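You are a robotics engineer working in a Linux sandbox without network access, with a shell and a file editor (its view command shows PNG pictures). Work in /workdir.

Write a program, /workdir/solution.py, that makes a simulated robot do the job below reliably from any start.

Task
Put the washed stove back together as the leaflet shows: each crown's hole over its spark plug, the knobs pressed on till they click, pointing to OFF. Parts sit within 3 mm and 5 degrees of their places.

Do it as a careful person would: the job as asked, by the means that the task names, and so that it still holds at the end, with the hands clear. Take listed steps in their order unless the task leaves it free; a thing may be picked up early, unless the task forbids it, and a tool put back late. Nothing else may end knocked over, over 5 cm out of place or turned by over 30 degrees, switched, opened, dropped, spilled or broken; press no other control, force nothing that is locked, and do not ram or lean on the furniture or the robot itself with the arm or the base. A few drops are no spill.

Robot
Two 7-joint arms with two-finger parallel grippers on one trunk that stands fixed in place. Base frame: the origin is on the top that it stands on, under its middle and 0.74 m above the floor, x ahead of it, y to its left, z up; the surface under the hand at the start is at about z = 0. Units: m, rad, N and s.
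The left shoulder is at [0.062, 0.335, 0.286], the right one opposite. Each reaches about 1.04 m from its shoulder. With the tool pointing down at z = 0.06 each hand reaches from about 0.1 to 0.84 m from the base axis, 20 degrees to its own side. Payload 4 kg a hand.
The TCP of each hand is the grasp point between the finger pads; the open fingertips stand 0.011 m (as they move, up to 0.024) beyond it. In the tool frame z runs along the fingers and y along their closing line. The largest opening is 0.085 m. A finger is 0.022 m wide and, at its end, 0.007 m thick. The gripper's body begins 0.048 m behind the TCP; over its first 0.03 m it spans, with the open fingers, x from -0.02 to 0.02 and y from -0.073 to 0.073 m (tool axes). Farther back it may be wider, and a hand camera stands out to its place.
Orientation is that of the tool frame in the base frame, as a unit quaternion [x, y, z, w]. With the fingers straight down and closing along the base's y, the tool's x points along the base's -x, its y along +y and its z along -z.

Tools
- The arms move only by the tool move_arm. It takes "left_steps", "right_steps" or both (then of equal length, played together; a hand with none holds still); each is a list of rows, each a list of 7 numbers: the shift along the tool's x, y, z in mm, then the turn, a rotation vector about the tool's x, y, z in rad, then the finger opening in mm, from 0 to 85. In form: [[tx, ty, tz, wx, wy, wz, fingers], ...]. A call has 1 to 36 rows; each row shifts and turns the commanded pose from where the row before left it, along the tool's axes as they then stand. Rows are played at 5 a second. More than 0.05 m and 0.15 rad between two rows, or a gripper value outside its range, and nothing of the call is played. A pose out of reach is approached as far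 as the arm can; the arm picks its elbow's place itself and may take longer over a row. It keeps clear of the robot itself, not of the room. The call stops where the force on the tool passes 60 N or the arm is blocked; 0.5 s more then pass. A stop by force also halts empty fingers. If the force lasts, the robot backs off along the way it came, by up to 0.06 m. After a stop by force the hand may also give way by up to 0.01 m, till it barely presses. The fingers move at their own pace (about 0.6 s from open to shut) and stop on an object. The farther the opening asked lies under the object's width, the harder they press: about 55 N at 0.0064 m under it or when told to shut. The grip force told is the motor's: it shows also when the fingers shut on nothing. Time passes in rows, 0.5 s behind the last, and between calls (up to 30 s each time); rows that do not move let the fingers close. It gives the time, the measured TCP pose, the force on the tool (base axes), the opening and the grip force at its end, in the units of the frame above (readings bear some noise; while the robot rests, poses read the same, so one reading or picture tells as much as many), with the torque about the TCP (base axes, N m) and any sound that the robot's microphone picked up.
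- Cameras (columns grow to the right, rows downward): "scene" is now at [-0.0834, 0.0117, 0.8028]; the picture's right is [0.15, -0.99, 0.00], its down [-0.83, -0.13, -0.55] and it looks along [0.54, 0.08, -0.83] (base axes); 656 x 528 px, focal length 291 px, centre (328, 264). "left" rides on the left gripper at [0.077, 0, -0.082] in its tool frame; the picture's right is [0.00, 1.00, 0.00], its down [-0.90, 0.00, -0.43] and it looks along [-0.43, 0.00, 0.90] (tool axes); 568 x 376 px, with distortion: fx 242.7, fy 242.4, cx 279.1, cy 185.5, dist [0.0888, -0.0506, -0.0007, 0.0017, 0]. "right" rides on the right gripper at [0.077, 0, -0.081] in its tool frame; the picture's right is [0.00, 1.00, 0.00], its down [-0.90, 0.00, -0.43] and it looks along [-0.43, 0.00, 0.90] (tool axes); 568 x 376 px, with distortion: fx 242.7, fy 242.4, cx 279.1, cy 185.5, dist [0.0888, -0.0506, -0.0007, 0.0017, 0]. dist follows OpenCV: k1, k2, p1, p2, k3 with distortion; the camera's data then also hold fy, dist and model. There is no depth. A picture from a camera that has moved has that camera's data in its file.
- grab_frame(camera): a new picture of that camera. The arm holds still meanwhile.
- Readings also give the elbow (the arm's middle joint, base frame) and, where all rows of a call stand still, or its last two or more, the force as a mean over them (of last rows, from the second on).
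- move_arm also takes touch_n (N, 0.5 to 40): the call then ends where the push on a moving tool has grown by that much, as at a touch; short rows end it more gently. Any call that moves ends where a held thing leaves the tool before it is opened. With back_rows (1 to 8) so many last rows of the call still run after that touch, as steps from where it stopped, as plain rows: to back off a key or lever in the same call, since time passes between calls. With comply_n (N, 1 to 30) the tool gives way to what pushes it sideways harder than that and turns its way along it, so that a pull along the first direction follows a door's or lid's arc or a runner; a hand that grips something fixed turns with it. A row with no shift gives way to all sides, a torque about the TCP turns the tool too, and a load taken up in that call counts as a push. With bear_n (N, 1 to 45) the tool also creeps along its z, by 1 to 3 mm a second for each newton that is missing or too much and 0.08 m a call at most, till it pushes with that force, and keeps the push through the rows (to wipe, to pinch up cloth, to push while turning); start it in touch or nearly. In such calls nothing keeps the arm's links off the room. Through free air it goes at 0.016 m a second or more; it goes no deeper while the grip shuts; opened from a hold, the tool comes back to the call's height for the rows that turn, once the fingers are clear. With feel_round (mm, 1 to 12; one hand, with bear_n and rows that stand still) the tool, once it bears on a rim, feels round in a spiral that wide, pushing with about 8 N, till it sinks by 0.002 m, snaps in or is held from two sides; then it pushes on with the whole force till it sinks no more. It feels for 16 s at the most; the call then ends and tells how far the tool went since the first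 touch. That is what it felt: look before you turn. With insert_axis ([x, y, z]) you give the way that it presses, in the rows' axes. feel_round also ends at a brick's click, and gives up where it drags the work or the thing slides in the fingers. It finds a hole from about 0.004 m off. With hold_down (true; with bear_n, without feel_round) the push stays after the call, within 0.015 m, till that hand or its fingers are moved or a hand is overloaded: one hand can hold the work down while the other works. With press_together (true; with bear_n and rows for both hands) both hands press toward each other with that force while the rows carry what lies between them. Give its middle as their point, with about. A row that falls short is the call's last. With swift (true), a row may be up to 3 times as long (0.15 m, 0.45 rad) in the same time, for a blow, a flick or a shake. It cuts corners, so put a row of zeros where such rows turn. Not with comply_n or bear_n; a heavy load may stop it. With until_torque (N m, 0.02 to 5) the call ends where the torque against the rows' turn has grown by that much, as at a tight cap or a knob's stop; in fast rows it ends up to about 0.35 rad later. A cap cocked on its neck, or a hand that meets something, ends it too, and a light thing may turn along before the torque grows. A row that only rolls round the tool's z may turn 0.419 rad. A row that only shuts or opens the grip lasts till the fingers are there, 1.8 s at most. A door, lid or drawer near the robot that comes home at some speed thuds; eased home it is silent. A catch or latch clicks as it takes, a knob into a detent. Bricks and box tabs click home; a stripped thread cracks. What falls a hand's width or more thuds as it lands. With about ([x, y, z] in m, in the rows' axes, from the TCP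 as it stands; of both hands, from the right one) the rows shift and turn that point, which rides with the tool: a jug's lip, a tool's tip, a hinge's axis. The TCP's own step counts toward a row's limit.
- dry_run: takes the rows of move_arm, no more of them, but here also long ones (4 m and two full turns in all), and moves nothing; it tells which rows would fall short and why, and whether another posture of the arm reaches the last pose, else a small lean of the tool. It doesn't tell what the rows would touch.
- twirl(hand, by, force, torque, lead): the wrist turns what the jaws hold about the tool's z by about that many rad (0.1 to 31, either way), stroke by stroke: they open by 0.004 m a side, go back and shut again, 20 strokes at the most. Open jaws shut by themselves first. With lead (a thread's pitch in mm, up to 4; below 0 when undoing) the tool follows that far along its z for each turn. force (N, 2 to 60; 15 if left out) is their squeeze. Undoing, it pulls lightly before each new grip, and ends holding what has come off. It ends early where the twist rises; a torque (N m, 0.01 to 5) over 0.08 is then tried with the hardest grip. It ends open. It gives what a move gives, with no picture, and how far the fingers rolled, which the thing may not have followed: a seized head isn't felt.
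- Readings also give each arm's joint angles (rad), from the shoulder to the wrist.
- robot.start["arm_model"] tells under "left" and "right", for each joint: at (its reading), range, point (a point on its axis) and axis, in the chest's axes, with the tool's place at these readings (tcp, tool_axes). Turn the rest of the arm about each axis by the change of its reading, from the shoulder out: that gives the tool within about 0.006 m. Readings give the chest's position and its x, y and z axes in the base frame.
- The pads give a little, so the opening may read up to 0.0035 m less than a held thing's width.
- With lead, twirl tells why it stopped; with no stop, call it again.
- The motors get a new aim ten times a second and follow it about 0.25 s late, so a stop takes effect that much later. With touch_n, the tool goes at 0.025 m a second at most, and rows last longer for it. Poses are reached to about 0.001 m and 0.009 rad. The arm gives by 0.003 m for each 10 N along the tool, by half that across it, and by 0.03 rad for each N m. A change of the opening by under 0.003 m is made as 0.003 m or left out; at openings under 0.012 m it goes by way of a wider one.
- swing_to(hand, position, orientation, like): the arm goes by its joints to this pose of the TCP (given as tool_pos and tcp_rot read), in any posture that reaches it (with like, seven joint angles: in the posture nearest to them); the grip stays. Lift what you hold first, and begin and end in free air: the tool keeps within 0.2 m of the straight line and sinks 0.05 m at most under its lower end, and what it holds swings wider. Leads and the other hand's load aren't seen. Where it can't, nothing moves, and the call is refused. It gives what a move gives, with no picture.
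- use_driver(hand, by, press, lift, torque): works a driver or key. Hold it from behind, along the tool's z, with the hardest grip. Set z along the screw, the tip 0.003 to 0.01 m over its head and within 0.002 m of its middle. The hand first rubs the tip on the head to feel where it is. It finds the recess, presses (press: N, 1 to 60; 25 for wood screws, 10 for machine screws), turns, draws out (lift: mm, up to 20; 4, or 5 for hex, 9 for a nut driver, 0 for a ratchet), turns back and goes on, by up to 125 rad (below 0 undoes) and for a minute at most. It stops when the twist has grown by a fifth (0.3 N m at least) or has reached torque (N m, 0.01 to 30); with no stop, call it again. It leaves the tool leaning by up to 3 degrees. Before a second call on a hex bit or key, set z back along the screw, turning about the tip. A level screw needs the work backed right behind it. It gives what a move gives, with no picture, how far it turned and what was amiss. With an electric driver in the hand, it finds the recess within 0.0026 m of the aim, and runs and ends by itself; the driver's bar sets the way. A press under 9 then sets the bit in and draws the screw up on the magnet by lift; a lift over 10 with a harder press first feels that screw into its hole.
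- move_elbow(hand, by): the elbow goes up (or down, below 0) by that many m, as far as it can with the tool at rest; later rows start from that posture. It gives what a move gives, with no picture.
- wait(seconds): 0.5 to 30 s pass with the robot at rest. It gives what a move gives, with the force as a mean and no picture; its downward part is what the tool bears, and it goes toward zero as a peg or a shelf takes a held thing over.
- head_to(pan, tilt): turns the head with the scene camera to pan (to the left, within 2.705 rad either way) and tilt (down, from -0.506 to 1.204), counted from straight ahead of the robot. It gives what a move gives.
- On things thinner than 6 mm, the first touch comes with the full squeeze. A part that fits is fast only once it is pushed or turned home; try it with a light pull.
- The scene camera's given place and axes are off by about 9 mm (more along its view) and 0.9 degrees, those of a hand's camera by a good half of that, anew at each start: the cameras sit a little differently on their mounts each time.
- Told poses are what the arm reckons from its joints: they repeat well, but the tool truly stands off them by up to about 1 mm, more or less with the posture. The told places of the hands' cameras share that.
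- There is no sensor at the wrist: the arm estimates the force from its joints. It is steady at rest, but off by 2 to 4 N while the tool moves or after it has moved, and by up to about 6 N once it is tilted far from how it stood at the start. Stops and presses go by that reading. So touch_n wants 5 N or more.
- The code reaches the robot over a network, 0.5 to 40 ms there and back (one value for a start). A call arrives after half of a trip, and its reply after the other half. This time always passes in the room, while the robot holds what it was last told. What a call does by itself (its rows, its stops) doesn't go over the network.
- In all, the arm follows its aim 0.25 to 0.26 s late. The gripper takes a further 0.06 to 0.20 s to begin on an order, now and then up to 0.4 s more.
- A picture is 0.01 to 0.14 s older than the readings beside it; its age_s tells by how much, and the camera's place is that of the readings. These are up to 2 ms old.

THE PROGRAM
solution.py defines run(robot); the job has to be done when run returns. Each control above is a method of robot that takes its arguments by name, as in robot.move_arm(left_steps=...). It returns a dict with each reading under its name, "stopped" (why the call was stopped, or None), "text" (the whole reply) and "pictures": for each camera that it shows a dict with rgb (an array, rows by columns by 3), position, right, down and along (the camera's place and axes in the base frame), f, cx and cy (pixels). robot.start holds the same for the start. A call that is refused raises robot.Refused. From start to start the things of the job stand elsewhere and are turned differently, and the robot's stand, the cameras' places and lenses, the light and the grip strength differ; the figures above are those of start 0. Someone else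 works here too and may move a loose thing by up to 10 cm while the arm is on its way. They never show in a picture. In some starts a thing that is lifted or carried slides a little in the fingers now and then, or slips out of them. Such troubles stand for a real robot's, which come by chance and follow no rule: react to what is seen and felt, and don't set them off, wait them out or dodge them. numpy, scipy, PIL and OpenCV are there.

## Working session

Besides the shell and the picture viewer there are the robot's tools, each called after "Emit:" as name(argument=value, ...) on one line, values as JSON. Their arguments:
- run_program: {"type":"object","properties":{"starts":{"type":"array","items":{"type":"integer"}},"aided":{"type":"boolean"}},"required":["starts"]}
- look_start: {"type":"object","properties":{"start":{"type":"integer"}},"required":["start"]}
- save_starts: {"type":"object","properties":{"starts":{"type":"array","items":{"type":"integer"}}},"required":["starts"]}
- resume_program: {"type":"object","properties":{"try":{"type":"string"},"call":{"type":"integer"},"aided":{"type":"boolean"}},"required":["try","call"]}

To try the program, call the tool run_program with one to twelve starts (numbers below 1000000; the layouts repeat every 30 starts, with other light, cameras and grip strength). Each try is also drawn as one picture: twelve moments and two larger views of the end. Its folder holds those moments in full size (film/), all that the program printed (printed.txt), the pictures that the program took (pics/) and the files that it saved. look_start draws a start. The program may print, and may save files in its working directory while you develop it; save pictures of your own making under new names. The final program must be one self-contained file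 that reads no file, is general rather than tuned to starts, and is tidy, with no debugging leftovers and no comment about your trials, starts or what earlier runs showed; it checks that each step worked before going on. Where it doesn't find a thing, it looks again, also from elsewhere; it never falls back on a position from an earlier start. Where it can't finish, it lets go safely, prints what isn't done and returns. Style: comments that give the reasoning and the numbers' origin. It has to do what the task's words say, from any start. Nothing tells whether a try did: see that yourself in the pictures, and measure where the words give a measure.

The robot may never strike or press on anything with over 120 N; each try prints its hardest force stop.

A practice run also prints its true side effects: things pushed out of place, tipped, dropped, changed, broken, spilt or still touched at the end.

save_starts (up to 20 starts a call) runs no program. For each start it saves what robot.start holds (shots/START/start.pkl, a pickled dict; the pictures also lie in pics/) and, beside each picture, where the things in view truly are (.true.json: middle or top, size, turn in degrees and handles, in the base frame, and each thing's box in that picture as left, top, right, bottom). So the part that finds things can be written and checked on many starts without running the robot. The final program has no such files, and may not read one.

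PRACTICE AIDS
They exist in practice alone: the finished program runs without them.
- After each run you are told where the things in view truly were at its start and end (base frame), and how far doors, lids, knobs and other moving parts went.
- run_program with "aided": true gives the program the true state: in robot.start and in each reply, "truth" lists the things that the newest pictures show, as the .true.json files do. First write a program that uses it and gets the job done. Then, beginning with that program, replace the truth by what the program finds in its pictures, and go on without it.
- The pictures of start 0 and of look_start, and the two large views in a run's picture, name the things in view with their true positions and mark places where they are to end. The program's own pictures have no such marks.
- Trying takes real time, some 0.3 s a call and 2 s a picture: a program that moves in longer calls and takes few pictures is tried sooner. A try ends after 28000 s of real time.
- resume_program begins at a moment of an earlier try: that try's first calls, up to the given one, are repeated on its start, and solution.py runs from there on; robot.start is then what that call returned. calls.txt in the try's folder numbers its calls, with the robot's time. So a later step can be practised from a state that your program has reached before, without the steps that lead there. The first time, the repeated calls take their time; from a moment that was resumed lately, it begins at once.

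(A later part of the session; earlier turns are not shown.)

```bash
cd /workdir; cat src/a_*.py src/b_*.py src/c_*.py
```

```text
"""Puts the washed table stove back together as its leaflet shows.

Order: crowns, ring, caps, trivets, knobs. Everything is found with the two hand cameras, by
fitting the edges of simple shape models to their pictures.

Lengths are in mm. A pose is a 4 x 4 matrix in the base frame unless its name says otherwise.
"""
import contextlib
import copy
import functools
import itertools
from collections import Counter, namedtuple
from dataclasses import dataclass

import cv2
import numpy as np
from scipy.linalg import block_diag
from scipy.optimize import least_squares
from scipy.spatial.distance import cdist
from scipy.spatial.transform import Rotation

# ---------------------------------------------------------------------------------- geometry

X, Y, Z = np.eye(3)
DEG = np.pi / 180


def turn(vector):
    """The rotation matrix of a rotation vector."""
    return cv2.Rodrigues(np.array(vector, float))[0]


def rotvec(matrix):
    return Rotation.from_matrix(matrix[:3, :3]).as_rotvec()


def pose(place=(0, 0, 0), axes=np.eye(3)):
    matrix = np.eye(4)
    matrix[:3, :3], matrix[:3, 3] = axes, place
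    return matrix


def spin(axis, angle):
    return pose(axes=turn(axis * angle))


def inverse(at):
    return pose(-at[:3, 3] @ at[:3, :3], at[:3, :3].T)


def carry(at, points):
    """Points of a body's own frame, in the frame where the body has the pose `at`."""
    return np.asarray(points, float) @ at[:3, :3].T + at[:3, 3]


def nudge(at, step):
    """A pose shifted by step[:3] and turned about its own origin by step[3:]."""
    return pose(at[:3, 3] + step[:3], turn(step[3:6]) @ at[:3, :3])


def offset(at, origin):
    """The step that nudge needs to get from `origin` to `at`."""
    return np.r_[at[:3, 3] - origin[:3, 3], rotvec(at[:3, :3] @ origin[:3, :3].T)]


def raised(at, by):
    return pose(Z * by) @ at


def backed(at, by):
    """A tool pose drawn back along its own axis."""
    return at @ pose(-Z * by)


def wrap(angle, period=2 * np.pi):
    return (angle + period / 2) % period - period / 2


def unit(vectors):
    return vectors / (np.linalg.norm(vectors, axis=-1, keepdims=True) + 1e-12)


def apart(a, b):
    """The level distance between two poses."""
    return float(np.hypot(*(a[:2, 3] - b[:2, 3])))


def lean_of(up):
    """The shortest rotation vector that takes the vertical to the direction `up`."""
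    return unit(np.cross(Z, up)) * np.arccos(np.clip(up[2], -1, 1))


def tilt(at):
    return float(np.arccos(np.clip(at[2, 2], -1, 1)))


def levelled(at):
    return pose(at[:3, 3], turn(-lean_of(at[:3, 2])) @ at[:3, :3])


def heading(at):
    flat = levelled(at)
    return float(np.arctan2(flat[1, 0], flat[0, 0]))


def rim(radius, height, count):
    angles = np.arange(count) * 2 * np.pi / count
    return np.c_[radius * np.cos(angles), radius * np.sin(angles), np.full(count, float(height))]


def corners(x, y, z):
    return np.array(list(itertools.product(x, y, z)), float)


# -------------------------------------------------------------------------------- shape models

# How much these count as an edge, going to its bright side: a step up in brightness, one up in
# colourfulness, and the two steps down. Glossy black can glare brighter than what lies round it.
# Bare metal may be brighter or darker than what lies round it.
GREY, COLOUR, METAL = (1, 0, 0, 0), (0, 0.6, 0, 0), (0.8, 0.5, 0.8, 0)
GLOSSY, STRIPE, COLOURED_INSIDE = (1, 0.7, 0, 0), (1, 0, 0.7, 0), (0.5, 0, 0, 0.5)


class Shape:
    """A body as the cameras see it: points along its edges, and the convex solids it fills.

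    An edge point is either on a crease of a dark body, which shows only while it lies on the
    body's outline, or on a mark, a step in brightness that shows whenever its face does.
    """

    def __init__(self):
        self.solids = []
        self.points, self.along, self.face, self.other = (np.zeros((0, 3)) for _ in range(4))
        self.mix, self.is_mark = np.zeros((0, 4)), np.zeros(0, bool)

    def _add(self, points, along, face, other, is_mark, mix=GREY):
        """`other` is a crease's second face, or the way to a mark's brighter side."""
        new = np.broadcast_arrays(points, along, face, other)
        old = self.points, self.along, self.face, self.other
        self.points, self.along, self.face, self.other = map(np.vstack, zip(old, new))
        self.mix = np.vstack([self.mix, np.tile(mix, (len(points), 1))])
        self.is_mark = np.r_[self.is_mark, np.full(len(points), is_mark)]

    def _line(self, start, end, spacing, *look):
        count = max(1, round(np.linalg.norm(end - start) / spacing))
        points = start + (np.arange(count)[:, None] + 0.5) / count * (end - start)
        self._add(points, unit(end - start), *look)

    @staticmethod
    def _sides(profile):
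        """The outward normals of a counter-clockwise polygon's sides."""
        steps = np.roll(profile, -1, 0) - profile
        return unit(steps[:, ::-1] * (1, -1))

    def fill(self, profile, centre=(0, 0, 0)):
        """A solid turned about z from a convex, counter-clockwise (radius, height) polygon."""
        spokes = np.stack([rim(radius, height, 24) + centre for radius, height in profile], 1)
        if min(radius for radius, _ in profile) > 0:
            self.solids += list(np.concatenate([spokes, np.roll(spokes, 1, 0)], 1))
        else:
            self.solids.append(spokes.reshape(-1, 3))
        return self

    def turned(self, profile, count, centre=(0, 0, 0), mix=GREY):
        """Such a solid, with its outline."""
        sides, out = self._sides(np.array(profile, float)), rim(1, 0, count)
        for i, (radius, height) in enumerate(profile):
            if radius > 0:
                faces = [out * sides[k, 0] + Z * sides[k, 1] for k in (i - 1, i)]
                self._add(out * radius + Z * height + centre, np.cross(Z, out), *faces, False, mix)
        return self.fill(profile, centre)

    def drum(self, radius, bottom, top, count, mix):
        """An upright cylinder with its outline."""
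        return self.turned([(0, bottom), (radius, bottom), (radius, top), (0, top)], count, mix=mix)

    def brim(self, radius, height, count, mix, facing=1):
        """The edge of a round top face whose wall mirrors the table, and so has no clear foot."""
        out = rim(1, 0, count)
        self._add(out * radius + Z * height, np.cross(Z, out), Z, facing * out, False, mix)
        return self

    def post(self, radius, height, centre, mix):
        """An upright pin, with the outline of its flanks."""
        out = rim(1, 0, 16)
        for before, after in zip(np.roll(out, 1, 0), out):
            foot = centre + unit(before + after) * radius
            self._line(foot, foot + Z * height, 1.5, before, after, False, mix)
        return self.fill([(0, 0), (radius, 0), (radius, height), (0, height)], centre)

    def slab(self, profile, thickness, angle=0.0, spacing=3.0, mix=GREY):
        """A plate cut to a convex, counter-clockwise (x, z) polygon and turned about z."""
        axes = turn(Z * angle)
        plane, across = axes[:, ::2].T, axes[:, 1]
        profile = np.array(profile, float)
        tips, sides, half = profile @ plane, self._sides(profile) @ plane, across * thickness / 2
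        for i, tip in enumerate(tips):
            self._line(tip - half, tip + half, spacing, sides[i - 1], sides[i], False, mix)
            for sign in (-1, 1):
                self._line(tips[i - 1] + sign * half, tip + sign * half, spacing,
                           sides[i - 1], sign * across, False, mix)
        self.solids.append(np.vstack([tips - half, tips + half]))
        return self

    def stroke(self, start, end, bright, angle=0.0, spacing=1.5, mix=GREY):
        """A straight mark on a level face, turned about z."""
        axes = turn(Z * angle)
        self._line(axes @ start, axes @ end, spacing, Z, axes @ bright, True, mix)
        return self

    def circle(self, radius, centre, count, mix=GREY, bright_outside=True, face=Z):
        """A round mark on a level face."""
        out = rim(1, 0, count)
        self._add(out * radius + centre, np.cross(Z, out), face, out if bright_outside else -out,
                  True, mix)
        return self


# ------------------------------------------------------------------------------------ the hand

def fingertip(opening):
    """How far the fingertips stand beyond the TCP.

    They swing on 56 mm links: 11 mm beyond it when open, 24 mm when shut.
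    """
    return 11 + 56 * (np.sqrt(1 - ((opening / 2 - 5.5) / 56) ** 2) - 0.751)


def finger_solids(opening):
    """Convex solids round both fingers and their links, in the tool frame."""
    inner, tip = opening / 2, fingertip(opening)
    pad = corners((-11, 11), (inner, inner + 7), (tip - 40, tip))
    rib = corners((-9, 9), (inner + 7, inner + 13), (tip - 40, tip - 4))
    outer_link = np.vstack([corners((-14, 14), (inner + 3, inner + 14), [tip - 38]),
                            corners((-14, 14), (inner + 3, inner + 33), [tip - 45]),
                            corners((-14, 14), (30, 70), [tip - 85])])
    inner_link = np.vstack([corners((-20, 20), (inner + 1, inner + 13), [tip - 42]),
                            corners((-20, 20), (6, 20), [-75])])
    return [solid * (1, side, 1)
            for solid in (pad, rib, outer_link, inner_link) for side in (-1, 1)]


# ------------------------------------------------------------------------------------ pictures

def camera_pose(picture):
    left, _, right = np.linalg.svd(np.array([picture[k] for k in ("right", "down", "along")]).T)
    return pose(np.array(picture["position"]) * 1000, left @ right)


def slopes(layers):
    """The directions in which brightness and colourfulness rise, fading where they barely do."""
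    fields = []
    for layer, faint in ((np.log(layers[..., 0] + 15), 0.05), (layers[..., 1].copy(), 0.025)):
        rise = [cv2.Sobel(layer, cv2.CV_32F, *order, scale=1 / 8) for order in ((1, 0), (0, 1))]
        size = cv2.magnitude(*rise) + faint
        fields += [part / size for part in rise]
    return np.dstack(fields)


def weighed(rises, mix):
    """Rises in brightness and colourfulness, at many places for each edge point, as edges."""
    return np.maximum(rises * mix[:, None, :2], rises * -mix[:, None, 2:]).sum(2)


class View:
    """A hand camera's picture, freed of lens distortion, with the camera's pose."""

    def __init__(self, picture, tool, opening, mount_error):
        self.focal = np.array([picture["f"], picture.get("fy", picture["f"])])
        self.centre = np.array([picture["cx"], picture["cy"]])
        lens = np.diag([*self.focal, 1.0])
        lens[:2, 2] = self.centre
        rgb = np.ascontiguousarray(picture["rgb"], np.uint8)
        maps = cv2.initUndistortRectifyMap(lens, np.array(picture.get("dist", np.zeros(5)), float),
                                           None, lens, rgb.shape[1::-1], cv2.CV_32FC1)
        colour = cv2.remap(rgb.astype(np.float32), *maps, cv2.INTER_CUBIC).clip(0, 255)
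        self.colour = cv2.GaussianBlur(colour, (0, 0), 0.6)
        red, green, blue = self.colour.transpose(2, 0, 1)
        self.grey = cv2.cvtColor(self.colour, cv2.COLOR_RGB2GRAY)
        # The teal mats and the wood have colour and the parts have none. That sets a part off
        # even where it is bare metal, has a highlight or borders on its own shadow.
        tint = np.maximum(green - red, red - blue).clip(0) / (self.grey + 25)
        self.layers = np.dstack([self.grey, cv2.GaussianBlur(tint.clip(0, 0.6), (0, 0), 0.6)])
        self.slopes = slopes(self.layers)
        self.outside = cv2.remap(np.zeros(rgb.shape[:2], np.uint8), *maps, cv2.INTER_NEAREST,
                                 borderValue=1)
        self.outside[[0, -1]] = self.outside[:, [0, -1]] = 1
        self.told, self.tool, self.opening = camera_pose(picture), tool, opening
        self.calibrate(mount_error)

    def calibrate(self, mount_error):
        self.pose = self.told @ mount_error
        fingers = self.silhouette(finger_solids(self.opening), self.tool)
        self.hidden = cv2.dilate(fingers | self.outside, np.ones((5, 5), np.uint8))

    def project(self, points):
        local = (points - self.pose[:3, 3]) @ self.pose[:3, :3]
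        return local[..., :2] / np.maximum(local[..., 2:], 1.0) * self.focal + self.centre

    def lift(self, pixel, height):
        """The point at this height that a pixel shows."""
        ray = self.pose[:3, :3] @ np.r_[(pixel - self.centre) / self.focal, 1]
        return self.pose[:3, 3] + ray * (height - self.pose[2, 3]) / min(ray[2], -1e-3)

    def silhouette(self, solids, at):
        mask = np.zeros(self.grey.shape, np.uint8)
        for solid in solids:
            pixels = (self.project(carry(at, solid)) * 16).clip(-2e5, 2e5).astype(np.int32)
            cv2.fillConvexPoly(mask, cv2.convexHull(pixels), 1, cv2.LINE_8, 4)
        return mask

    def without(self, *bodies):
        """This view less what lies behind these (solids, pose), or is lost against their black."""
        rest = copy.copy(self)
        for solids, at in bodies:
            rest.hidden = rest.hidden | cv2.dilate(self.silhouette(solids, at), None)
        return rest

    def without_outlines(self, *bodies):
        """This view less the outlines of these (solids, pose), so that what lies on them shows."""
        rest = copy.copy(self)
        for solids, at in bodies:
            body = self.silhouette(solids, at)
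            rest.hidden = rest.hidden | cv2.morphologyEx(body, cv2.MORPH_GRADIENT, None)
        return rest

    def uncovered(self):
        other = copy.copy(self)
        other.hidden = np.zeros_like(self.hidden)
        return other

    def shifted(self, pixels):
        other = copy.copy(self)
        other.centre = self.centre + pixels
        return other

    @staticmethod
    def read(image, pixels, how=cv2.INTER_LINEAR):
        size = pixels.shape[:-1] + image.shape[2:]
        if not pixels.size:
            return np.zeros(size, image.dtype)
        grid = pixels.astype(np.float32).reshape(len(pixels), -1, 2).clip(-1, 9999)
        return cv2.remap(image, grid, None, how, borderMode=cv2.BORDER_REPLICATE).reshape(size)

    def shows(self, points):
        return self.read(self.hidden, self.project(points), cv2.INTER_NEAREST) == 0

    def edges(self, shape, at):
        """The shape's edge points that this view should show.

        Gives their numbers, their pixels, the picture's direction to their brighter side, and
        how many pixels they move that way for each mm along the base axes.
        """
        axes = at[:3, :3]
        rays = unit(shape.points - carry(inverse(at), self.pose[:3, 3]))
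        first, second = (rays * shape.face).sum(1), (rays * shape.other).sum(1)
        index = np.flatnonzero(np.where(shape.is_mark, first < -0.3, first * second < 0))
        is_mark, points = shape.is_mark[index], carry(at, shape.points[index])
        bright = shape.other[index] + shape.face[index] * ~is_mark[:, None]
        across = np.cross(shape.along[index], rays[index])
        across *= np.sign((across * bright).sum(1))[:, None]
        across = across @ axes.T
        normals = (across @ self.pose[:3, :2]) / self.focal
        length = np.linalg.norm(normals, axis=1, keepdims=True) + 1e-12
        normals /= length
        depth = np.maximum((points - self.pose[:3, 3]) @ self.pose[:3, 2:3], 1.0)
        gain, pixels = across / length / depth, self.project(points)
        beside = pixels + 2 * normals
        keep = self.shows(points) & (self.read(self.hidden, beside, cv2.INTER_NEAREST) == 0)
        if not is_mark.all():
            body = self.silhouette(shape.solids, at)
            keep &= is_mark | (self.read(body, beside, cv2.INTER_NEAREST) == 0)
        return index[keep], pixels[keep], normals[keep], gain[keep]

    def steps(self, mix, pixels, normals, reach):
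        """Along each normal: how far off the likeliest step is, and its contrast."""
        marks = np.arange(-reach - 1.5, reach + 1.6, 0.5)
        lines = self.read(self.layers, pixels[:, None] + marks[:, None] * normals[:, None])
        lines[..., 0] /= 2 * lines[..., 0].mean(1, keepdims=True) + 30
        rise = weighed(lines[:, 4:] - lines[:, :-4], mix)
        before, here, after = rise[:, :-2], rise[:, 1:-1], rise[:, 2:]
        marks = marks[3:-3]
        contrast = here * (here >= before) * (here >= after)
        best = np.argmax(contrast * np.exp(-(marks / reach) ** 2), 1)
        pick = np.arange(len(best)), best
        bend = np.minimum(before[pick] - 2 * here[pick] + after[pick], -1e-6)
        return marks[best] + (0.25 * (before - after)[pick] / bend).clip(-0.5, 0.5), contrast[pick]


def firmness(shift, turns, axes=np.eye(3), pivot=(0, 0, 0)):
    """The weight matrix of a belief that a pose is right to these mm and degrees.

    They count along and about `axes`, at the point that lies `pivot` from the pose's origin.
    """
    frame = np.kron(np.eye(2), axes.T)
    frame[:3, 3:] = axes.T @ np.cross(np.eye(3), pivot).T
    spread = np.r_[np.broadcast_to(shift, 3), np.broadcast_to(turns, 3) * DEG]
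    return frame.T @ np.diag(spread ** -2.0) @ frame


class Fit:
    """The pose in which a shape's edges best meet the edges in some views.

    `score` is the share of the expected edge points that has a clear edge within about a pixel,
    and `weight` tells how firmly the pictures alone hold each direction of the pose. The arm
    sways by half a millimetre, so all views but the first may shift a little to agree with it.
    """

    BLEED = 0.35    # px that a bright side bleeds over an edge, from blur under the camera's gamma
    FAINT = 0.06    # the contrast below which a step may be grain or a soft shadow
    SWAY = 0.5      # px

    def __init__(self, shape, views, start, belief, prior=None, reaches=(6, 4, 3, 2, 2)):
        # The unknowns besides the pose: the bleed's error, then two shifts for each view.
        extras = np.zeros(1 + 2 * len(views))
        spread = np.r_[0.1, 1e-3, 1e-3, np.full(len(extras) - 3, self.SWAY)]
        hold, prior = block_diag(belief, np.diag(spread ** -2)), start if prior is None else prior
        self.pose, self.views = start, views
        for reach in reaches:
            slopes, errors, trust = [], [], []
            for view, own in zip(self.views, np.eye(len(views))):
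                index, pixels, normals, gain = view.edges(shape, self.pose)
                found, contrast = view.steps(shape.mix[index], pixels, normals, reach)
                lever = np.cross(shape.points[index] @ self.pose[:3, :3].T, gain)
                slopes.append(np.c_[gain, lever, -np.ones(len(gain)), np.kron(own, normals)])
                errors.append(found + self.BLEED + extras[0])
                trust.append((contrast / self.FAINT - 0.5).clip(0, 1))
            slopes, errors, trust = map(np.concatenate, (slopes, errors, trust))
            pull, miss = hold @ np.r_[offset(prior, self.pose), -extras], errors
            for softness in (0.6, 0.4, 0.3):
                weighted = slopes.T * trust / (1 + (miss / (softness * reach)) ** 2) ** 2
                step = np.linalg.solve(weighted @ slopes + hold, weighted @ errors + pull)
                miss = errors - slopes @ step
            self.pose, extras = nudge(self.pose, step), extras + step[6:]
            self.views = [view.shifted(by) for view, by in zip(views, extras[1:].reshape(-1, 2))]
        self.weight = (weighted @ slopes)[:6, :6]
        self.count = len(miss)
        self.score = float((trust * np.exp(-miss ** 2 / 1.5)).sum() / max(self.count, 12))
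```

```bash
cd /workdir; cat src/d_*.py src/e_*.py
```

```text
# ------------------------------------------------------------------------ the stove and its parts
#
# All sizes were measured by triangulation from close pictures. A part's frame has its origin
# under its middle and z up; x points to a crown's hole, along a trivet's prong, or the way a
# knob points. The stove's frame has its origin on the top plate under the small burner, with x
# to its back, which is also where OFF is.

PLATE_HEIGHT = 64.7
MAT_HEIGHT, RAIL_HEIGHT = 8.0, 17.0     # the mats, and the rails and stands on them
STEM_X, DOT_X = -128.0, -101.5

Burner = namedtuple("Burner", "y bowl cup_outer cup_inner plug_out plug_angle")
BURNERS = {"large": Burner(132.0, 64.9, 22.4, 18.1, 44.7, -50 * DEG),
           "small": Burner(0.0, 39.8, 14.4, 10.1, 18.7, 40 * DEG),
           "medium": Burner(-121.0, 51.9, 17.4, 13.0, 22.4, -20 * DEG)}

# A way to hold a part: the point between the pads, the angles about z that the tool's x may
# have, the width there, how far the tips should reach past that point, and the lowest height
# on the part that they may come to. `cost` ranks the less firm grips behind the others.
Grip = namedtuple("Grip", "point angles width depth lowest cost", defaults=(-np.inf, 0))
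ANY_ANGLE = np.arange(24) * 15 * DEG


def is_on_stove(at):
    return at[2, 3] > PLATE_HEIGHT - 10


def is_fallen(at):
    """A part that leans this much has to be stood up before it can be fitted."""
    return tilt(at) > 25 * DEG


@dataclass(eq=False)
class Kind:
    family: str
    size: str
    shape: Shape            # for measuring
    radius: float
    circles: list           # (radius, height, +1 if dark inside): what the search looks for first
    grips: list             # from above
    other_grips: list       # further ones for a part that has fallen over
    period: float           # the turn after which it is the same again; 0 if it is round
    seat: float = 0.0       # its height over the top plate when it is in place
    ledge: float = 8.0      # how much higher it stands when it just misses that place
    rough: Shape = None     # for telling it from afar, where `shape` is too fine for that
    whole: Shape = None     # for telling it any way up and on any ground
    pitch: float = 0.0      # the turn after which it only looks nearly the same
    hover: float = 30.0     # from this high over its seat it touches nothing, even if it has slid

    def __post_init__(self):
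        self.name = f"{self.size} {self.family}".strip()
        self.rough, self.whole = self.rough or self.shape, self.whole or self.shape
        self.hull = np.vstack(self.shape.solids)
        self.is_bare = self.family == "crown"       # bare metal; all other parts are black

    def looks(self, at):
        """The shape to tell it by when it has this pose."""
        return self.whole if is_fallen(at) or is_on_stove(at) else self.rough

    def underside(self, at):
        """The height of the part's lowest point."""
        return carry(at, self.hull)[:, 2].min()


def make_stove():
    shape = Shape()
    for burner in BURNERS.values():
        bowl, cup = burner.bowl, (0, burner.y, 17.3)
        shape.turned([(0, 0), (bowl, 0), (bowl, 2.8), (0, 9)], 80, Y * burner.y)
        plug = Y * burner.y + turn(Z * burner.plug_angle) @ X * burner.plug_out
        shape.fill([(0, 0), (burner.cup_outer, 0), (burner.cup_outer, 17.3)], Y * burner.y)
        shape.fill([(0, 0), (2.5, 0), (2.5, 23.3)], plug)
        shape.circle(burner.cup_inner, cup, 24)
        shape.circle(burner.cup_outer, cup, 24, bright_outside=False)
        shape.circle(1.7, (DOT_X, burner.y, 0), 16, COLOURED_INSIDE)
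        shape.post(3.1, 11, np.array([STEM_X, burner.y, 3]), COLOURED_INSIDE)
    return Kind("stove", "", shape, 205, [(BURNERS["small"].bowl, 2, 1)], [], [], 2 * np.pi)


def make_crown(size, radius, top, teeth, frame_radius, bore, tube_top=None):
    """Teeth round the rim, two lugs, and two bars that frame the hole for the spark plug."""
    shape, outer, pitch = Shape(), radius - 1.3, 2 * np.pi / teeth
    stem, neck = BURNERS[size].cup_inner - 0.8, 10.5
    for tooth in range(2, teeth - 1):
        for side in (-1, 1):
            shape.stroke((outer - 3.5, -side, top), (outer - 0.5, -side, top), -side * Y,
                         (tooth + side / 2) * pitch)
        if abs(abs(wrap(tooth * pitch)) - 120 * DEG) * outer > 3.5:
            shape.stroke((outer - 4, -1, top), (outer - 4, 1, top), X, tooth * pitch)
    for sign, side in itertools.product((-1, 1), repeat=2):
        shape.stroke((outer - 10, side * 1.5, top), (outer - 4, side * 1.5, top), -side * Y,
                     sign * 120 * DEG, 1.0)
        shape.stroke((frame_radius, side * 0.7, top), (outer - 2 - 2 * side * sign, side * 0.7, top),
                     -side * Y, sign * np.arcsin(5.7 / outer), 1.0)
    mouth = Z * (tube_top - 4 if tube_top else top - 2)
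    shape.circle(bore, mouth, 24)
    rough = Shape().brim(outer + 0.1, top, 64, COLOUR).circle(bore, mouth, 20)
    rough.fill([(0, 0), (stem, 0), (outer, neck), (outer, top), (0, top)])
    whole = Shape().drum(stem, 0, neck, 24, METAL).circle(bore, mouth, 20)
    whole.turned([(0, neck), (radius, neck), (radius, top - 6), (outer, top), (0, top)], 48, mix=METAL)
    whole.circle(bore, 0 * Z, 20, face=-Z).circle(stem, 0 * Z, 16, METAL, face=-Z)
    if tube_top:    # too wide for the fingers, so it is held by the tube in its middle or its stem
        whole.drum(13, top, tube_top, 16, METAL)
        grip = Grip((0, 0, tube_top - 6), ANY_ANGLE, 26.5, 5, tube_top - 12)
        other_grips = [Grip((0, 0, 4), ANY_ANGLE, 2 * stem, 4)]
    else:
        grip, other_grips = Grip((0, 0, top - 8), ANY_ANGLE, 2 * radius, 6, 4), []
    shape.solids = whole.solids
    return Kind("crown", size, shape, radius, [(outer, top, 1)], [grip], other_grips, 2 * np.pi,
                seat=7.5, rough=rough, whole=whole, pitch=pitch)


def make_ring():
    """A flat ring, held across its band."""
    shape = Shape().brim(53, 6, 90, GLOSSY).brim(32.8, 6, 60, GLOSSY, -1)
    shape.fill([(33, 1), (53, 1), (53, 6), (33, 6)])
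    grips = [Grip((0, side * 42.5, 4), [0], 21.1, 4, -1) for side in (-1, 1)]
    return Kind("ring", "", shape, 53, [(53, 6, 1), (32.8, 6, -1)], grips, [], 0,
                seat=30.2, ledge=1.7)


def make_cap(size, radius, seat):
    shape = Shape().turned([(0, 1.2), (radius, 1.2), (radius - 0.5, 4.9), (0, 6.5)], 48)
    grip = Grip((0, 0, 3), [0], 2 * radius, 5, -4.5)
    return Kind("cap", size, shape, radius, [(radius, 3, 1)], [grip], [], 0, seat, ledge=1.7)


def make_trivet(size, radius, tip):
    """A ring with four prongs; it is held by a prong's bar, with the camera over its middle."""
    shape = Shape().turned([(radius - 6.7, 0), (radius + 0.2, 0), (radius + 0.2, 7.3),
                            (radius - 6.7, 7.3)], 72)
    bend, corner = (radius - 7.6, 47), (radius, 54.3)
    leg = [(radius - 6.5, 7.3), (radius, 7.3), corner, bend]
    bar = [(tip + 4, 49.3), bend, corner, (radius - 3.7, 58), (tip, 58), (tip, 53.5)]
    grips = []
    for angle in np.arange(4) * np.pi / 2:
        shape.slab(leg, 6.9, angle, 4).slab(bar, 6.9, angle, 4)
        point = turn(Z * angle) @ (tip + 17, 0, 53)
        grips += [Grip(point, [angle + np.pi], 6.9, 11, 35), Grip(point, [angle], 6.9, 11, 35, 2)]
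    by_ring = [Grip(turn(Z * angle) @ (radius - 3.3, 0, 3.6), angle + np.pi * np.array([0.5, 1.5]), 6.9, 6)
               for angle in np.arange(1, 8, 2) * np.pi / 4]
    return Kind("trivet", size, shape, radius, [(radius, 4, 1), (radius - 7, 4, -1)], grips,
                by_ring, np.pi / 2, seat=0.2, ledge=2.8, hover=45)


def make_knob():
    """A disc with a fin on it; the white stripe on the fin is its pointer."""
    shape = Shape().drum(18.1, 0, 8.2, 36, GLOSSY)
    fin = [(-17.4, 8.2), (17.4, 8.2), (16.9, 25.5), (15.6, 26.8), (-15.6, 26.8), (-16.9, 25.5)]
    shape.slab(fin, 11.0, mix=GLOSSY)
    for side, end in ((-1, 3.0), (1, 15.5)):
        shape.stroke((3, side * 1.2, 26.8), (15.5, side * 1.2, 26.8), -side * Y, mix=STRIPE)
        shape.stroke((end, -1.2, 26.8), (end, 1.2, 26.8), -side * X, mix=STRIPE)
    grips = [Grip((0, 0, 18), [0, np.pi], 12.5, 8, 9.5),
             Grip((0, 0, 18), [-np.pi / 2, np.pi / 2], 34, 8, 9.5, 1.5)]
    by_disc = [Grip((0, 0, 6), ANY_ANGLE, 36, 6)]
    return Kind("knob", "", shape, 18, [(18, 6, 1)], grips, by_disc, 2 * np.pi, seat=3.0,
                pitch=np.pi)


STOVE = make_stove()
CROWNS = {"large": make_crown("large", 50, 21.7, 58, 32, 7.4, tube_top=38),
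          "small": make_crown("small", 23.6, 21.7, 26, 9.7, 4.6),
          "medium": make_crown("medium", 27.5, 23.7, 32, 11.5, 5.7)}
RING = make_ring()
CAPS = {"large": make_cap("centre", 16.6, 43.6),
        "small": make_cap("small", 27, 26.8),
        "medium": make_cap("medium", 30, 29.3)}
TRIVETS = {"large": make_trivet("large", 73, 27),
           "small": make_trivet("small", 48, 17),
           "medium": make_trivet("medium", 60, 22)}
KNOB = make_knob()
KINDS = [*CROWNS.values(), RING, *CAPS.values(), *TRIVETS.values(), KNOB]


# ------------------------------------------------------------------------------- finding things

Sighting = namedtuple("Sighting", "kind pose score view")

# A true match has three quarters of its edge or more; a wrong shape meets a part's in places only.
LIKELY, SURE = 0.5, 0.75


def slide(view, shape, start, spread):
    """Slides a pose level, by up to `spread` px, to where its edges run with the picture's."""
    index, pixels, normals, _ = view.edges(shape, start)
    if len(index) < 12:
        return 0.0, start
    line = np.arange(-spread, spread + 0.1, max(1.0, spread / 5))
    shifts = np.array(list(itertools.product(line, line)))
    rises = view.read(view.slopes, pixels[:, None] + shifts)
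    rises = (rises.reshape(len(index), -1, 2) @ normals[..., None]).reshape(len(index), -1, 2)
    agreement = weighed(rises, shape.mix[index]).clip(0, 1).mean(0)
    best = np.argmax(agreement)
    middle = carry(start, shape.points[index].mean(0))
    moved = view.lift(view.project(middle) + shifts[best], middle[2])
    return agreement[best], pose(moved - middle) @ start


def match(view, shape, starts, belief, spread=4, tries=1):
    """The best fit from the few most promising of many starting poses."""
    ranked = sorted((slide(view, shape, start, spread) for start in starts), key=lambda r: -r[0])
    fits = [Fit(shape, [view], start, belief, reaches=(4, 3, 2, 2)) for _, start in ranked[:tries]]
    return max(fits, key=lambda fit: fit.score)


def evidence(views, shape, at):
    """How many of a shape's edge points lie on an edge just as it stands, less those that don't."""
    total = 0.0
    for view in views:
        index, pixels, normals, _ = view.edges(shape, at)
        found, contrast = view.steps(shape.mix[index], pixels, normals, 1.5)
        total += ((contrast / Fit.FAINT / 2).clip(0, 1) * np.exp(-(found + Fit.BLEED) ** 2) - 0.5).sum()
    return total


def true_turn(views, kind, at):
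    """Of the turns in which a crown or a knob looks nearly alike, the right one and its lead."""
    options = [at @ spin(Z, angle) for angle in np.arange(0, 2 * np.pi - 1e-3, kind.pitch)]
    marks = np.array([evidence(views, kind.shape, option) for option in options])
    second, best = np.argsort(marks)[-2:]
    return options[best], marks[best] - marks[second]


def circle_peaks(view, kinds, floor, around, reach):
    """For each kind, the places on a level floor where the picture shows circles of its size."""
    eye = view.pose[:3, 3]
    cell = float(np.clip((eye[2] - floor) / 250, 1.0, 1.7))
    line = np.arange(-reach, reach, cell, dtype=np.float32)
    plan = np.stack(np.meshgrid(line + around[0], line + around[1], [floor]), -1)[:, :, 0]
    pixels = view.project(plan)
    # Beyond 60 degrees from the vertical, a part hides too much of itself.
    shown = view.read(view.hidden, pixels, cv2.INTER_NEAREST) == 0
    shown &= np.hypot(plan[..., 0] - eye[0], plan[..., 1] - eye[1]) < 1.75 * (eye[2] - floor)
    left, top, width, height = cv2.boundingRect(shown.astype(np.uint8))
    if min(width, height) < 20:
        return []
    box = np.s_[top:top + height, left:left + width]
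    rises = slopes(view.read(view.layers, pixels[box])) * shown[box][..., None]
    dark, bare = rises[..., :2] + 0.3 * rises[..., 2:], rises[..., 2:] + 0.3 * rises[..., :2]
    peaks = []
    for kind in kinds:
        grow = (eye[2] - floor) / (eye[2] - floor - kind.circles[0][1])
        size = int(kind.circles[0][0] * grow / cell) + 5
        across = np.stack(np.meshgrid(*[np.arange(-size, size + 1.0)] * 2), -1)
        band = sum(sign * np.exp(-((np.linalg.norm(across, axis=2) - radius * grow / cell) / 1.5) ** 2)
                   for radius, _, sign in kind.circles)
        kernel = (unit(across) * band[..., None] / abs(band).sum()).astype(np.float32)
        field = bare if kind.is_bare else dark
        votes = sum(cv2.filter2D(field[..., i], -1, kernel[..., i], borderType=cv2.BORDER_CONSTANT)
                    for i in (0, 1))
        for _ in range(6 if kind is KNOB else 2):
            _, vote, _, (column, row) = cv2.minMaxLoc(votes)
            if vote < 0.22:
                break
            cv2.circle(votes, (column, row), int(0.8 * size), 0, -1)
            place = plan[box][row, column].astype(float)
            place[:2] = eye[:2] + (place[:2] - eye[:2]) / grow
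            peaks.append((kind, place))
    return peaks


def judged(view, kind, fit):
    score = fit.score * min(1, fit.count / 30)
    return Sighting(kind, fit.pose, score - (doubt(view, kind, fit.pose) if score > LIKELY else 0), view)


def confirm(view, kind, at):
    """Looks for a part just where it is thought to be."""
    return judged(view, kind, Fit(kind.looks(at), [view], at, firmness(3, (2, 2, 8))))


def follow(view, old, kinds):
    """An earlier sighting as a new view shows it, or None if nothing is there now.

    In one view a small part looks like a larger one farther off. So each like kind is tried at
    its own distance along the old line of sight; only the true one is where the new view has it.
    """
    eye, options = old.view.pose[:3, 3], []
    for kind in kinds:
        ratio = kind.radius / old.kind.radius
        if kind.family == old.kind.family and 0.8 < ratio < 1.25:
            at = pose(eye + (old.pose[:3, 3] - eye) * ratio, old.pose[:3, :3])
            new = confirm(view, kind, at)
            moved = np.linalg.norm(offset(new.pose, at)[:3])
            if new.score > LIKELY and moved < 8:
                options.append((new.score - moved / 50, new))
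    return max(options, key=lambda option: option[0])[1] if options else None


def recognise(view, kind, place):
    """Fits a kind at a place, whichever way it is turned, and tipped if it may be on an edge."""
    shape = kind.rough
    angles = [0] if kind.is_bare or not kind.period else np.arange(0, kind.period, 15 * DEG)
    starts = [pose(place, turn(Z * angle)) for angle in angles]
    fit = match(view, shape, starts, firmness((10, 10, 4), (2, 2, 20)), tries=min(2, len(starts)))
    # One side on a mat's edge tips a part by about that edge's height over its width.
    if 0.3 < fit.score < 0.85:
        slant = np.arctan(MAT_HEIGHT / (1.25 * kind.radius))
        starts = [nudge(start, np.r_[0, 0, 0, axis * slant])
                  for start in (starts[::2] if kind is KNOB else [levelled(fit.pose)])
                  for axis in rim(1, 0, 6)]
        tipped = match(view, shape, starts, firmness((10, 10, 4), (8, 8, 20)), tries=3)
        if tipped.score > fit.score + (0.12 if kind.is_bare else 0.05):
            fit = tipped
    return judged(view, kind, fit)


def shade(view, kind, at):
    """How bright most of a part is against the brighter things round it."""
    body = view.silhouette(kind.shape.solids, at)
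    inside, around = (view.grey[(mask > 0) & (view.hidden == 0)] for mask in
                      (body, cv2.dilate(body, np.ones((15, 15), np.uint8)) - body))
    if min(len(inside), len(around)) < 10:
        return 0.0
    return float(np.median(inside) / (np.percentile(around, 75) + 1))


def doubt(view, kind, at):
    """What speaks against a sighting though its edges fit.

    A wrong size fits only at a height where nothing lies. Crowns are bare metal, and all else
    is black.
    """
    height = kind.underside(at)
    low, high = (0, RAIL_HEIGHT) if height < 45 else (PLATE_HEIGHT, PLATE_HEIGHT + 60)
    misplaced = max(low - 3 - height, height - high - 2, 0)
    miscoloured = max((0.45 - shade(view, kind, at)) * (1 if kind.is_bare else -1), 0)
    return 0.03 * misplaced + min(miscoloured, 0.1 if kind is KNOB else 0.2)


def scan(view, kinds, floors, around, reach):
    """The parts that a view shows. Edges that a surer one explains don't count for another."""
    found = [recognise(view, kind, place)
             for floor in floors for kind, place in circle_peaks(view, kinds, floor, around, reach)]
    kept, rest = [], view
    for sighting in sorted(found, key=lambda s: -s.score - s.kind.radius / 1000):
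        if sighting.score > LIKELY and confirm(rest, sighting.kind, sighting.pose).score > LIKELY:
            kept.append(sighting)
            rest = rest.without((sighting.kind.shape.solids, sighting.pose))
    return kept


def all_ways(kind):
    """Axes about 20 degrees apart that cover every way in which a kind can look."""
    period = 0 if kind.is_bare else kind.pitch or kind.period
    for tip in np.arange(10) * 20 * DEG:
        for axis in rim(1, 0, max(1, round(18 * np.sin(tip)))):
            for twist in np.arange(0, period or 1e-3, 22.5 * DEG):
                yield turn(axis * tip) @ turn(Z * twist)


def sweep(view, kind, height):
    """Rough poses for a part whose middle is about this high, whichever way up it lies.

    Its outline in each attitude is shifted over a coarse copy of the whole picture. Moving off
    the picture's middle shows a body from another side, so the pose is turned to match.
    """
    eye, middle = view.pose[:3, 3], view.lift(view.centre, height)
    cell = view.focal[0] * kind.radius / np.linalg.norm(middle - eye) / 9
    ways = rim(1, 0, 16)[:, :2]
    rises = view.slopes.reshape(-1, 2, 2) @ ways.T * (view.hidden.reshape(-1, 1, 1) == 0)
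    strength = weighed(rises.transpose(0, 2, 1), kind.whole.mix.mean(0)[None]).clip(0, 1)
    # What runs across a direction counts against it, so that clutter comes to nothing.
    strength -= np.maximum(np.roll(strength, 4, 1), np.roll(strength, -4, 1))
    maps = [cv2.GaussianBlur(layer.clip(0).reshape(view.grey.shape), (0, 0), cell)
            for layer in strength.T.astype(np.float32)]
    maps = [np.pad(cv2.resize(layer, None, fx=1 / cell, fy=1 / cell), 20) for layer in maps]
    rows, columns = np.array(maps[0].shape) - 40
    clear, hits = view.uncovered(), []
    for axes in all_ways(kind):
        at = pose(middle - axes @ kind.hull.mean(0), axes)
        _, pixels, normals, _ = clear.edges(kind.whole, at)
        cells = ((pixels - view.centre) / cell).round().clip(-20, 20).astype(int) + 20
        taps = set(zip(np.argmax(normals @ ways.T, 1), *cells.T))
        votes = sum(maps[way][y:y + rows, x:x + columns] for way, x, y in taps) / len(taps)
        _, vote, _, peak = cv2.minMaxLoc(votes)
        there = view.lift((np.array(peak) + 0.5) * cell - 0.5, height)
        swing = Rotation.align_vectors(there - eye, middle - eye)[0].as_matrix()
        hits.append((vote, there, pose(there, swing) @ pose(-middle) @ at))
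    kept = []
    for _, there, at in sorted(hits, key=lambda hit: -hit[0]):
        if len(kept) < 24 and sum(np.linalg.norm(there - other) < kind.radius for other, _ in kept) < 10:
            kept.append((there, at))
    return [at for _, at in kept]


def search(kind, views, known=()):
    """The likeliest pose of a part that may lie any way up, from views of several sides."""
    loose, options = firmness(15, 15), []
    for view, height in itertools.product(views, (10, PLATE_HEIGHT + 10, PLATE_HEIGHT + 35)):
        starts = sweep(view, kind, height + kind.hull[:, 2].mean())
        fits = [Fit(kind.whole, [view], slide(view, kind.whole, at, 4)[1], loose) for at in starts]
        options += [fit.pose for fit in sorted(fits, key=lambda fit: -fit.score * min(fit.count, 25))[:6]]
    sightings = []
    for start in [*options, *known]:
        fit = Fit(kind.whole, views, start, loose, reaches=(8, 6, 4, 3, 2, 2))
        score = fit.score * min(1, fit.count / 60) - min(doubt(view, kind, fit.pose) for view in views)
        sightings.append(Sighting(kind, fit.pose, score, views[-1]))
    return sorted(sightings, key=lambda sighting: -sighting.score)


def measure(kind, views, start):
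    """A part's pose from close views. It is taken to lie level unless it clearly doesn't."""
    free = firmness((6, 6, 3), (8, 8, 10))
    fit = Fit(kind.looks(start), views, start, free)
    if is_fallen(fit.pose):
        return fit
    if kind.is_bare:
        starts = [fit.pose @ spin(Z, kind.pitch * share) for share in (0, 0.25, 0.5, 0.75)]
        fit = max((Fit(kind.shape, fit.views, at, free, reaches=(3, 2, 2)) for at in starts),
                  key=lambda fit: fit.score)
    start = true_turn(fit.views, kind, fit.pose)[0] if kind.pitch else fit.pose
    fit = Fit(kind.shape, fit.views, start, free, reaches=(2, 2))
    level = Fit(kind.shape, fit.views, levelled(fit.pose), firmness((6, 6, 3), (0.05, 0.05, 10)),
                reaches=(2, 2, 2))
    # A cap is so flat that a highlight on its edge passes for a lean of several degrees.
    margin = 0.15 if kind.family == "cap" else 0.02
    return level if tilt(fit.pose) < 2.5 * DEG or level.score > fit.score - margin else fit


def find_stove(view):
    best = None
    for _, place in circle_peaks(view, [STOVE], PLATE_HEIGHT, view.pose[:2, 3], 400):
        starts = [pose(place, turn(Z * angle * DEG)) for angle in range(-24, 25, 3)]
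        fit = match(view, STOVE.shape, starts, firmness(20, 3), spread=8)
        fit = Fit(STOVE.shape, [view], fit.pose, firmness(20, 3))
        if fit.score > 0.6 and fit.count > 150 and (best is None or fit.score > best.score):
            best = fit
    return best


def calibrate(sights):
    """A camera's error on its mount and the stove's pose, from (view, fit) pairs of the stove.

    Seen from different sides, the stove stays in one place only with the right mount. Each view
    counts by how firmly it holds the stove, less the arm's own error of 0.3 mm and 0.06 degrees.
    """
    flat = levelled(sights[0][1].pose)
    flat[2, 3] = PLATE_HEIGHT
    slack = np.linalg.inv(firmness(0.3, 0.06))
    terms = [(view.told, inverse(view.pose) @ fit.pose,
              np.linalg.cholesky(np.linalg.inv(np.linalg.inv(fit.weight) + slack)).T)
             for view, fit in sights]
    # The mounts are off by some 6 mm and 0.6 degrees; the stove stands level on the table.
    spread = np.r_[6, 6, 6, [0.6 * DEG] * 3, 100, 100, 0.4, 0.15 * DEG, 0.15 * DEG, 1]

    def misses(steps):
        mount, stove = nudge(np.eye(4), steps[:6]), nudge(flat, steps[6:])
        return np.concatenate([steps / spread] + [root @ offset(told @ mount @ seen, stove)
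                                                  for told, seen, root in terms])

    steps = least_squares(misses, np.zeros(12), x_scale=spread).x
    return nudge(np.eye(4), steps[:6]), nudge(flat, steps[6:])
```

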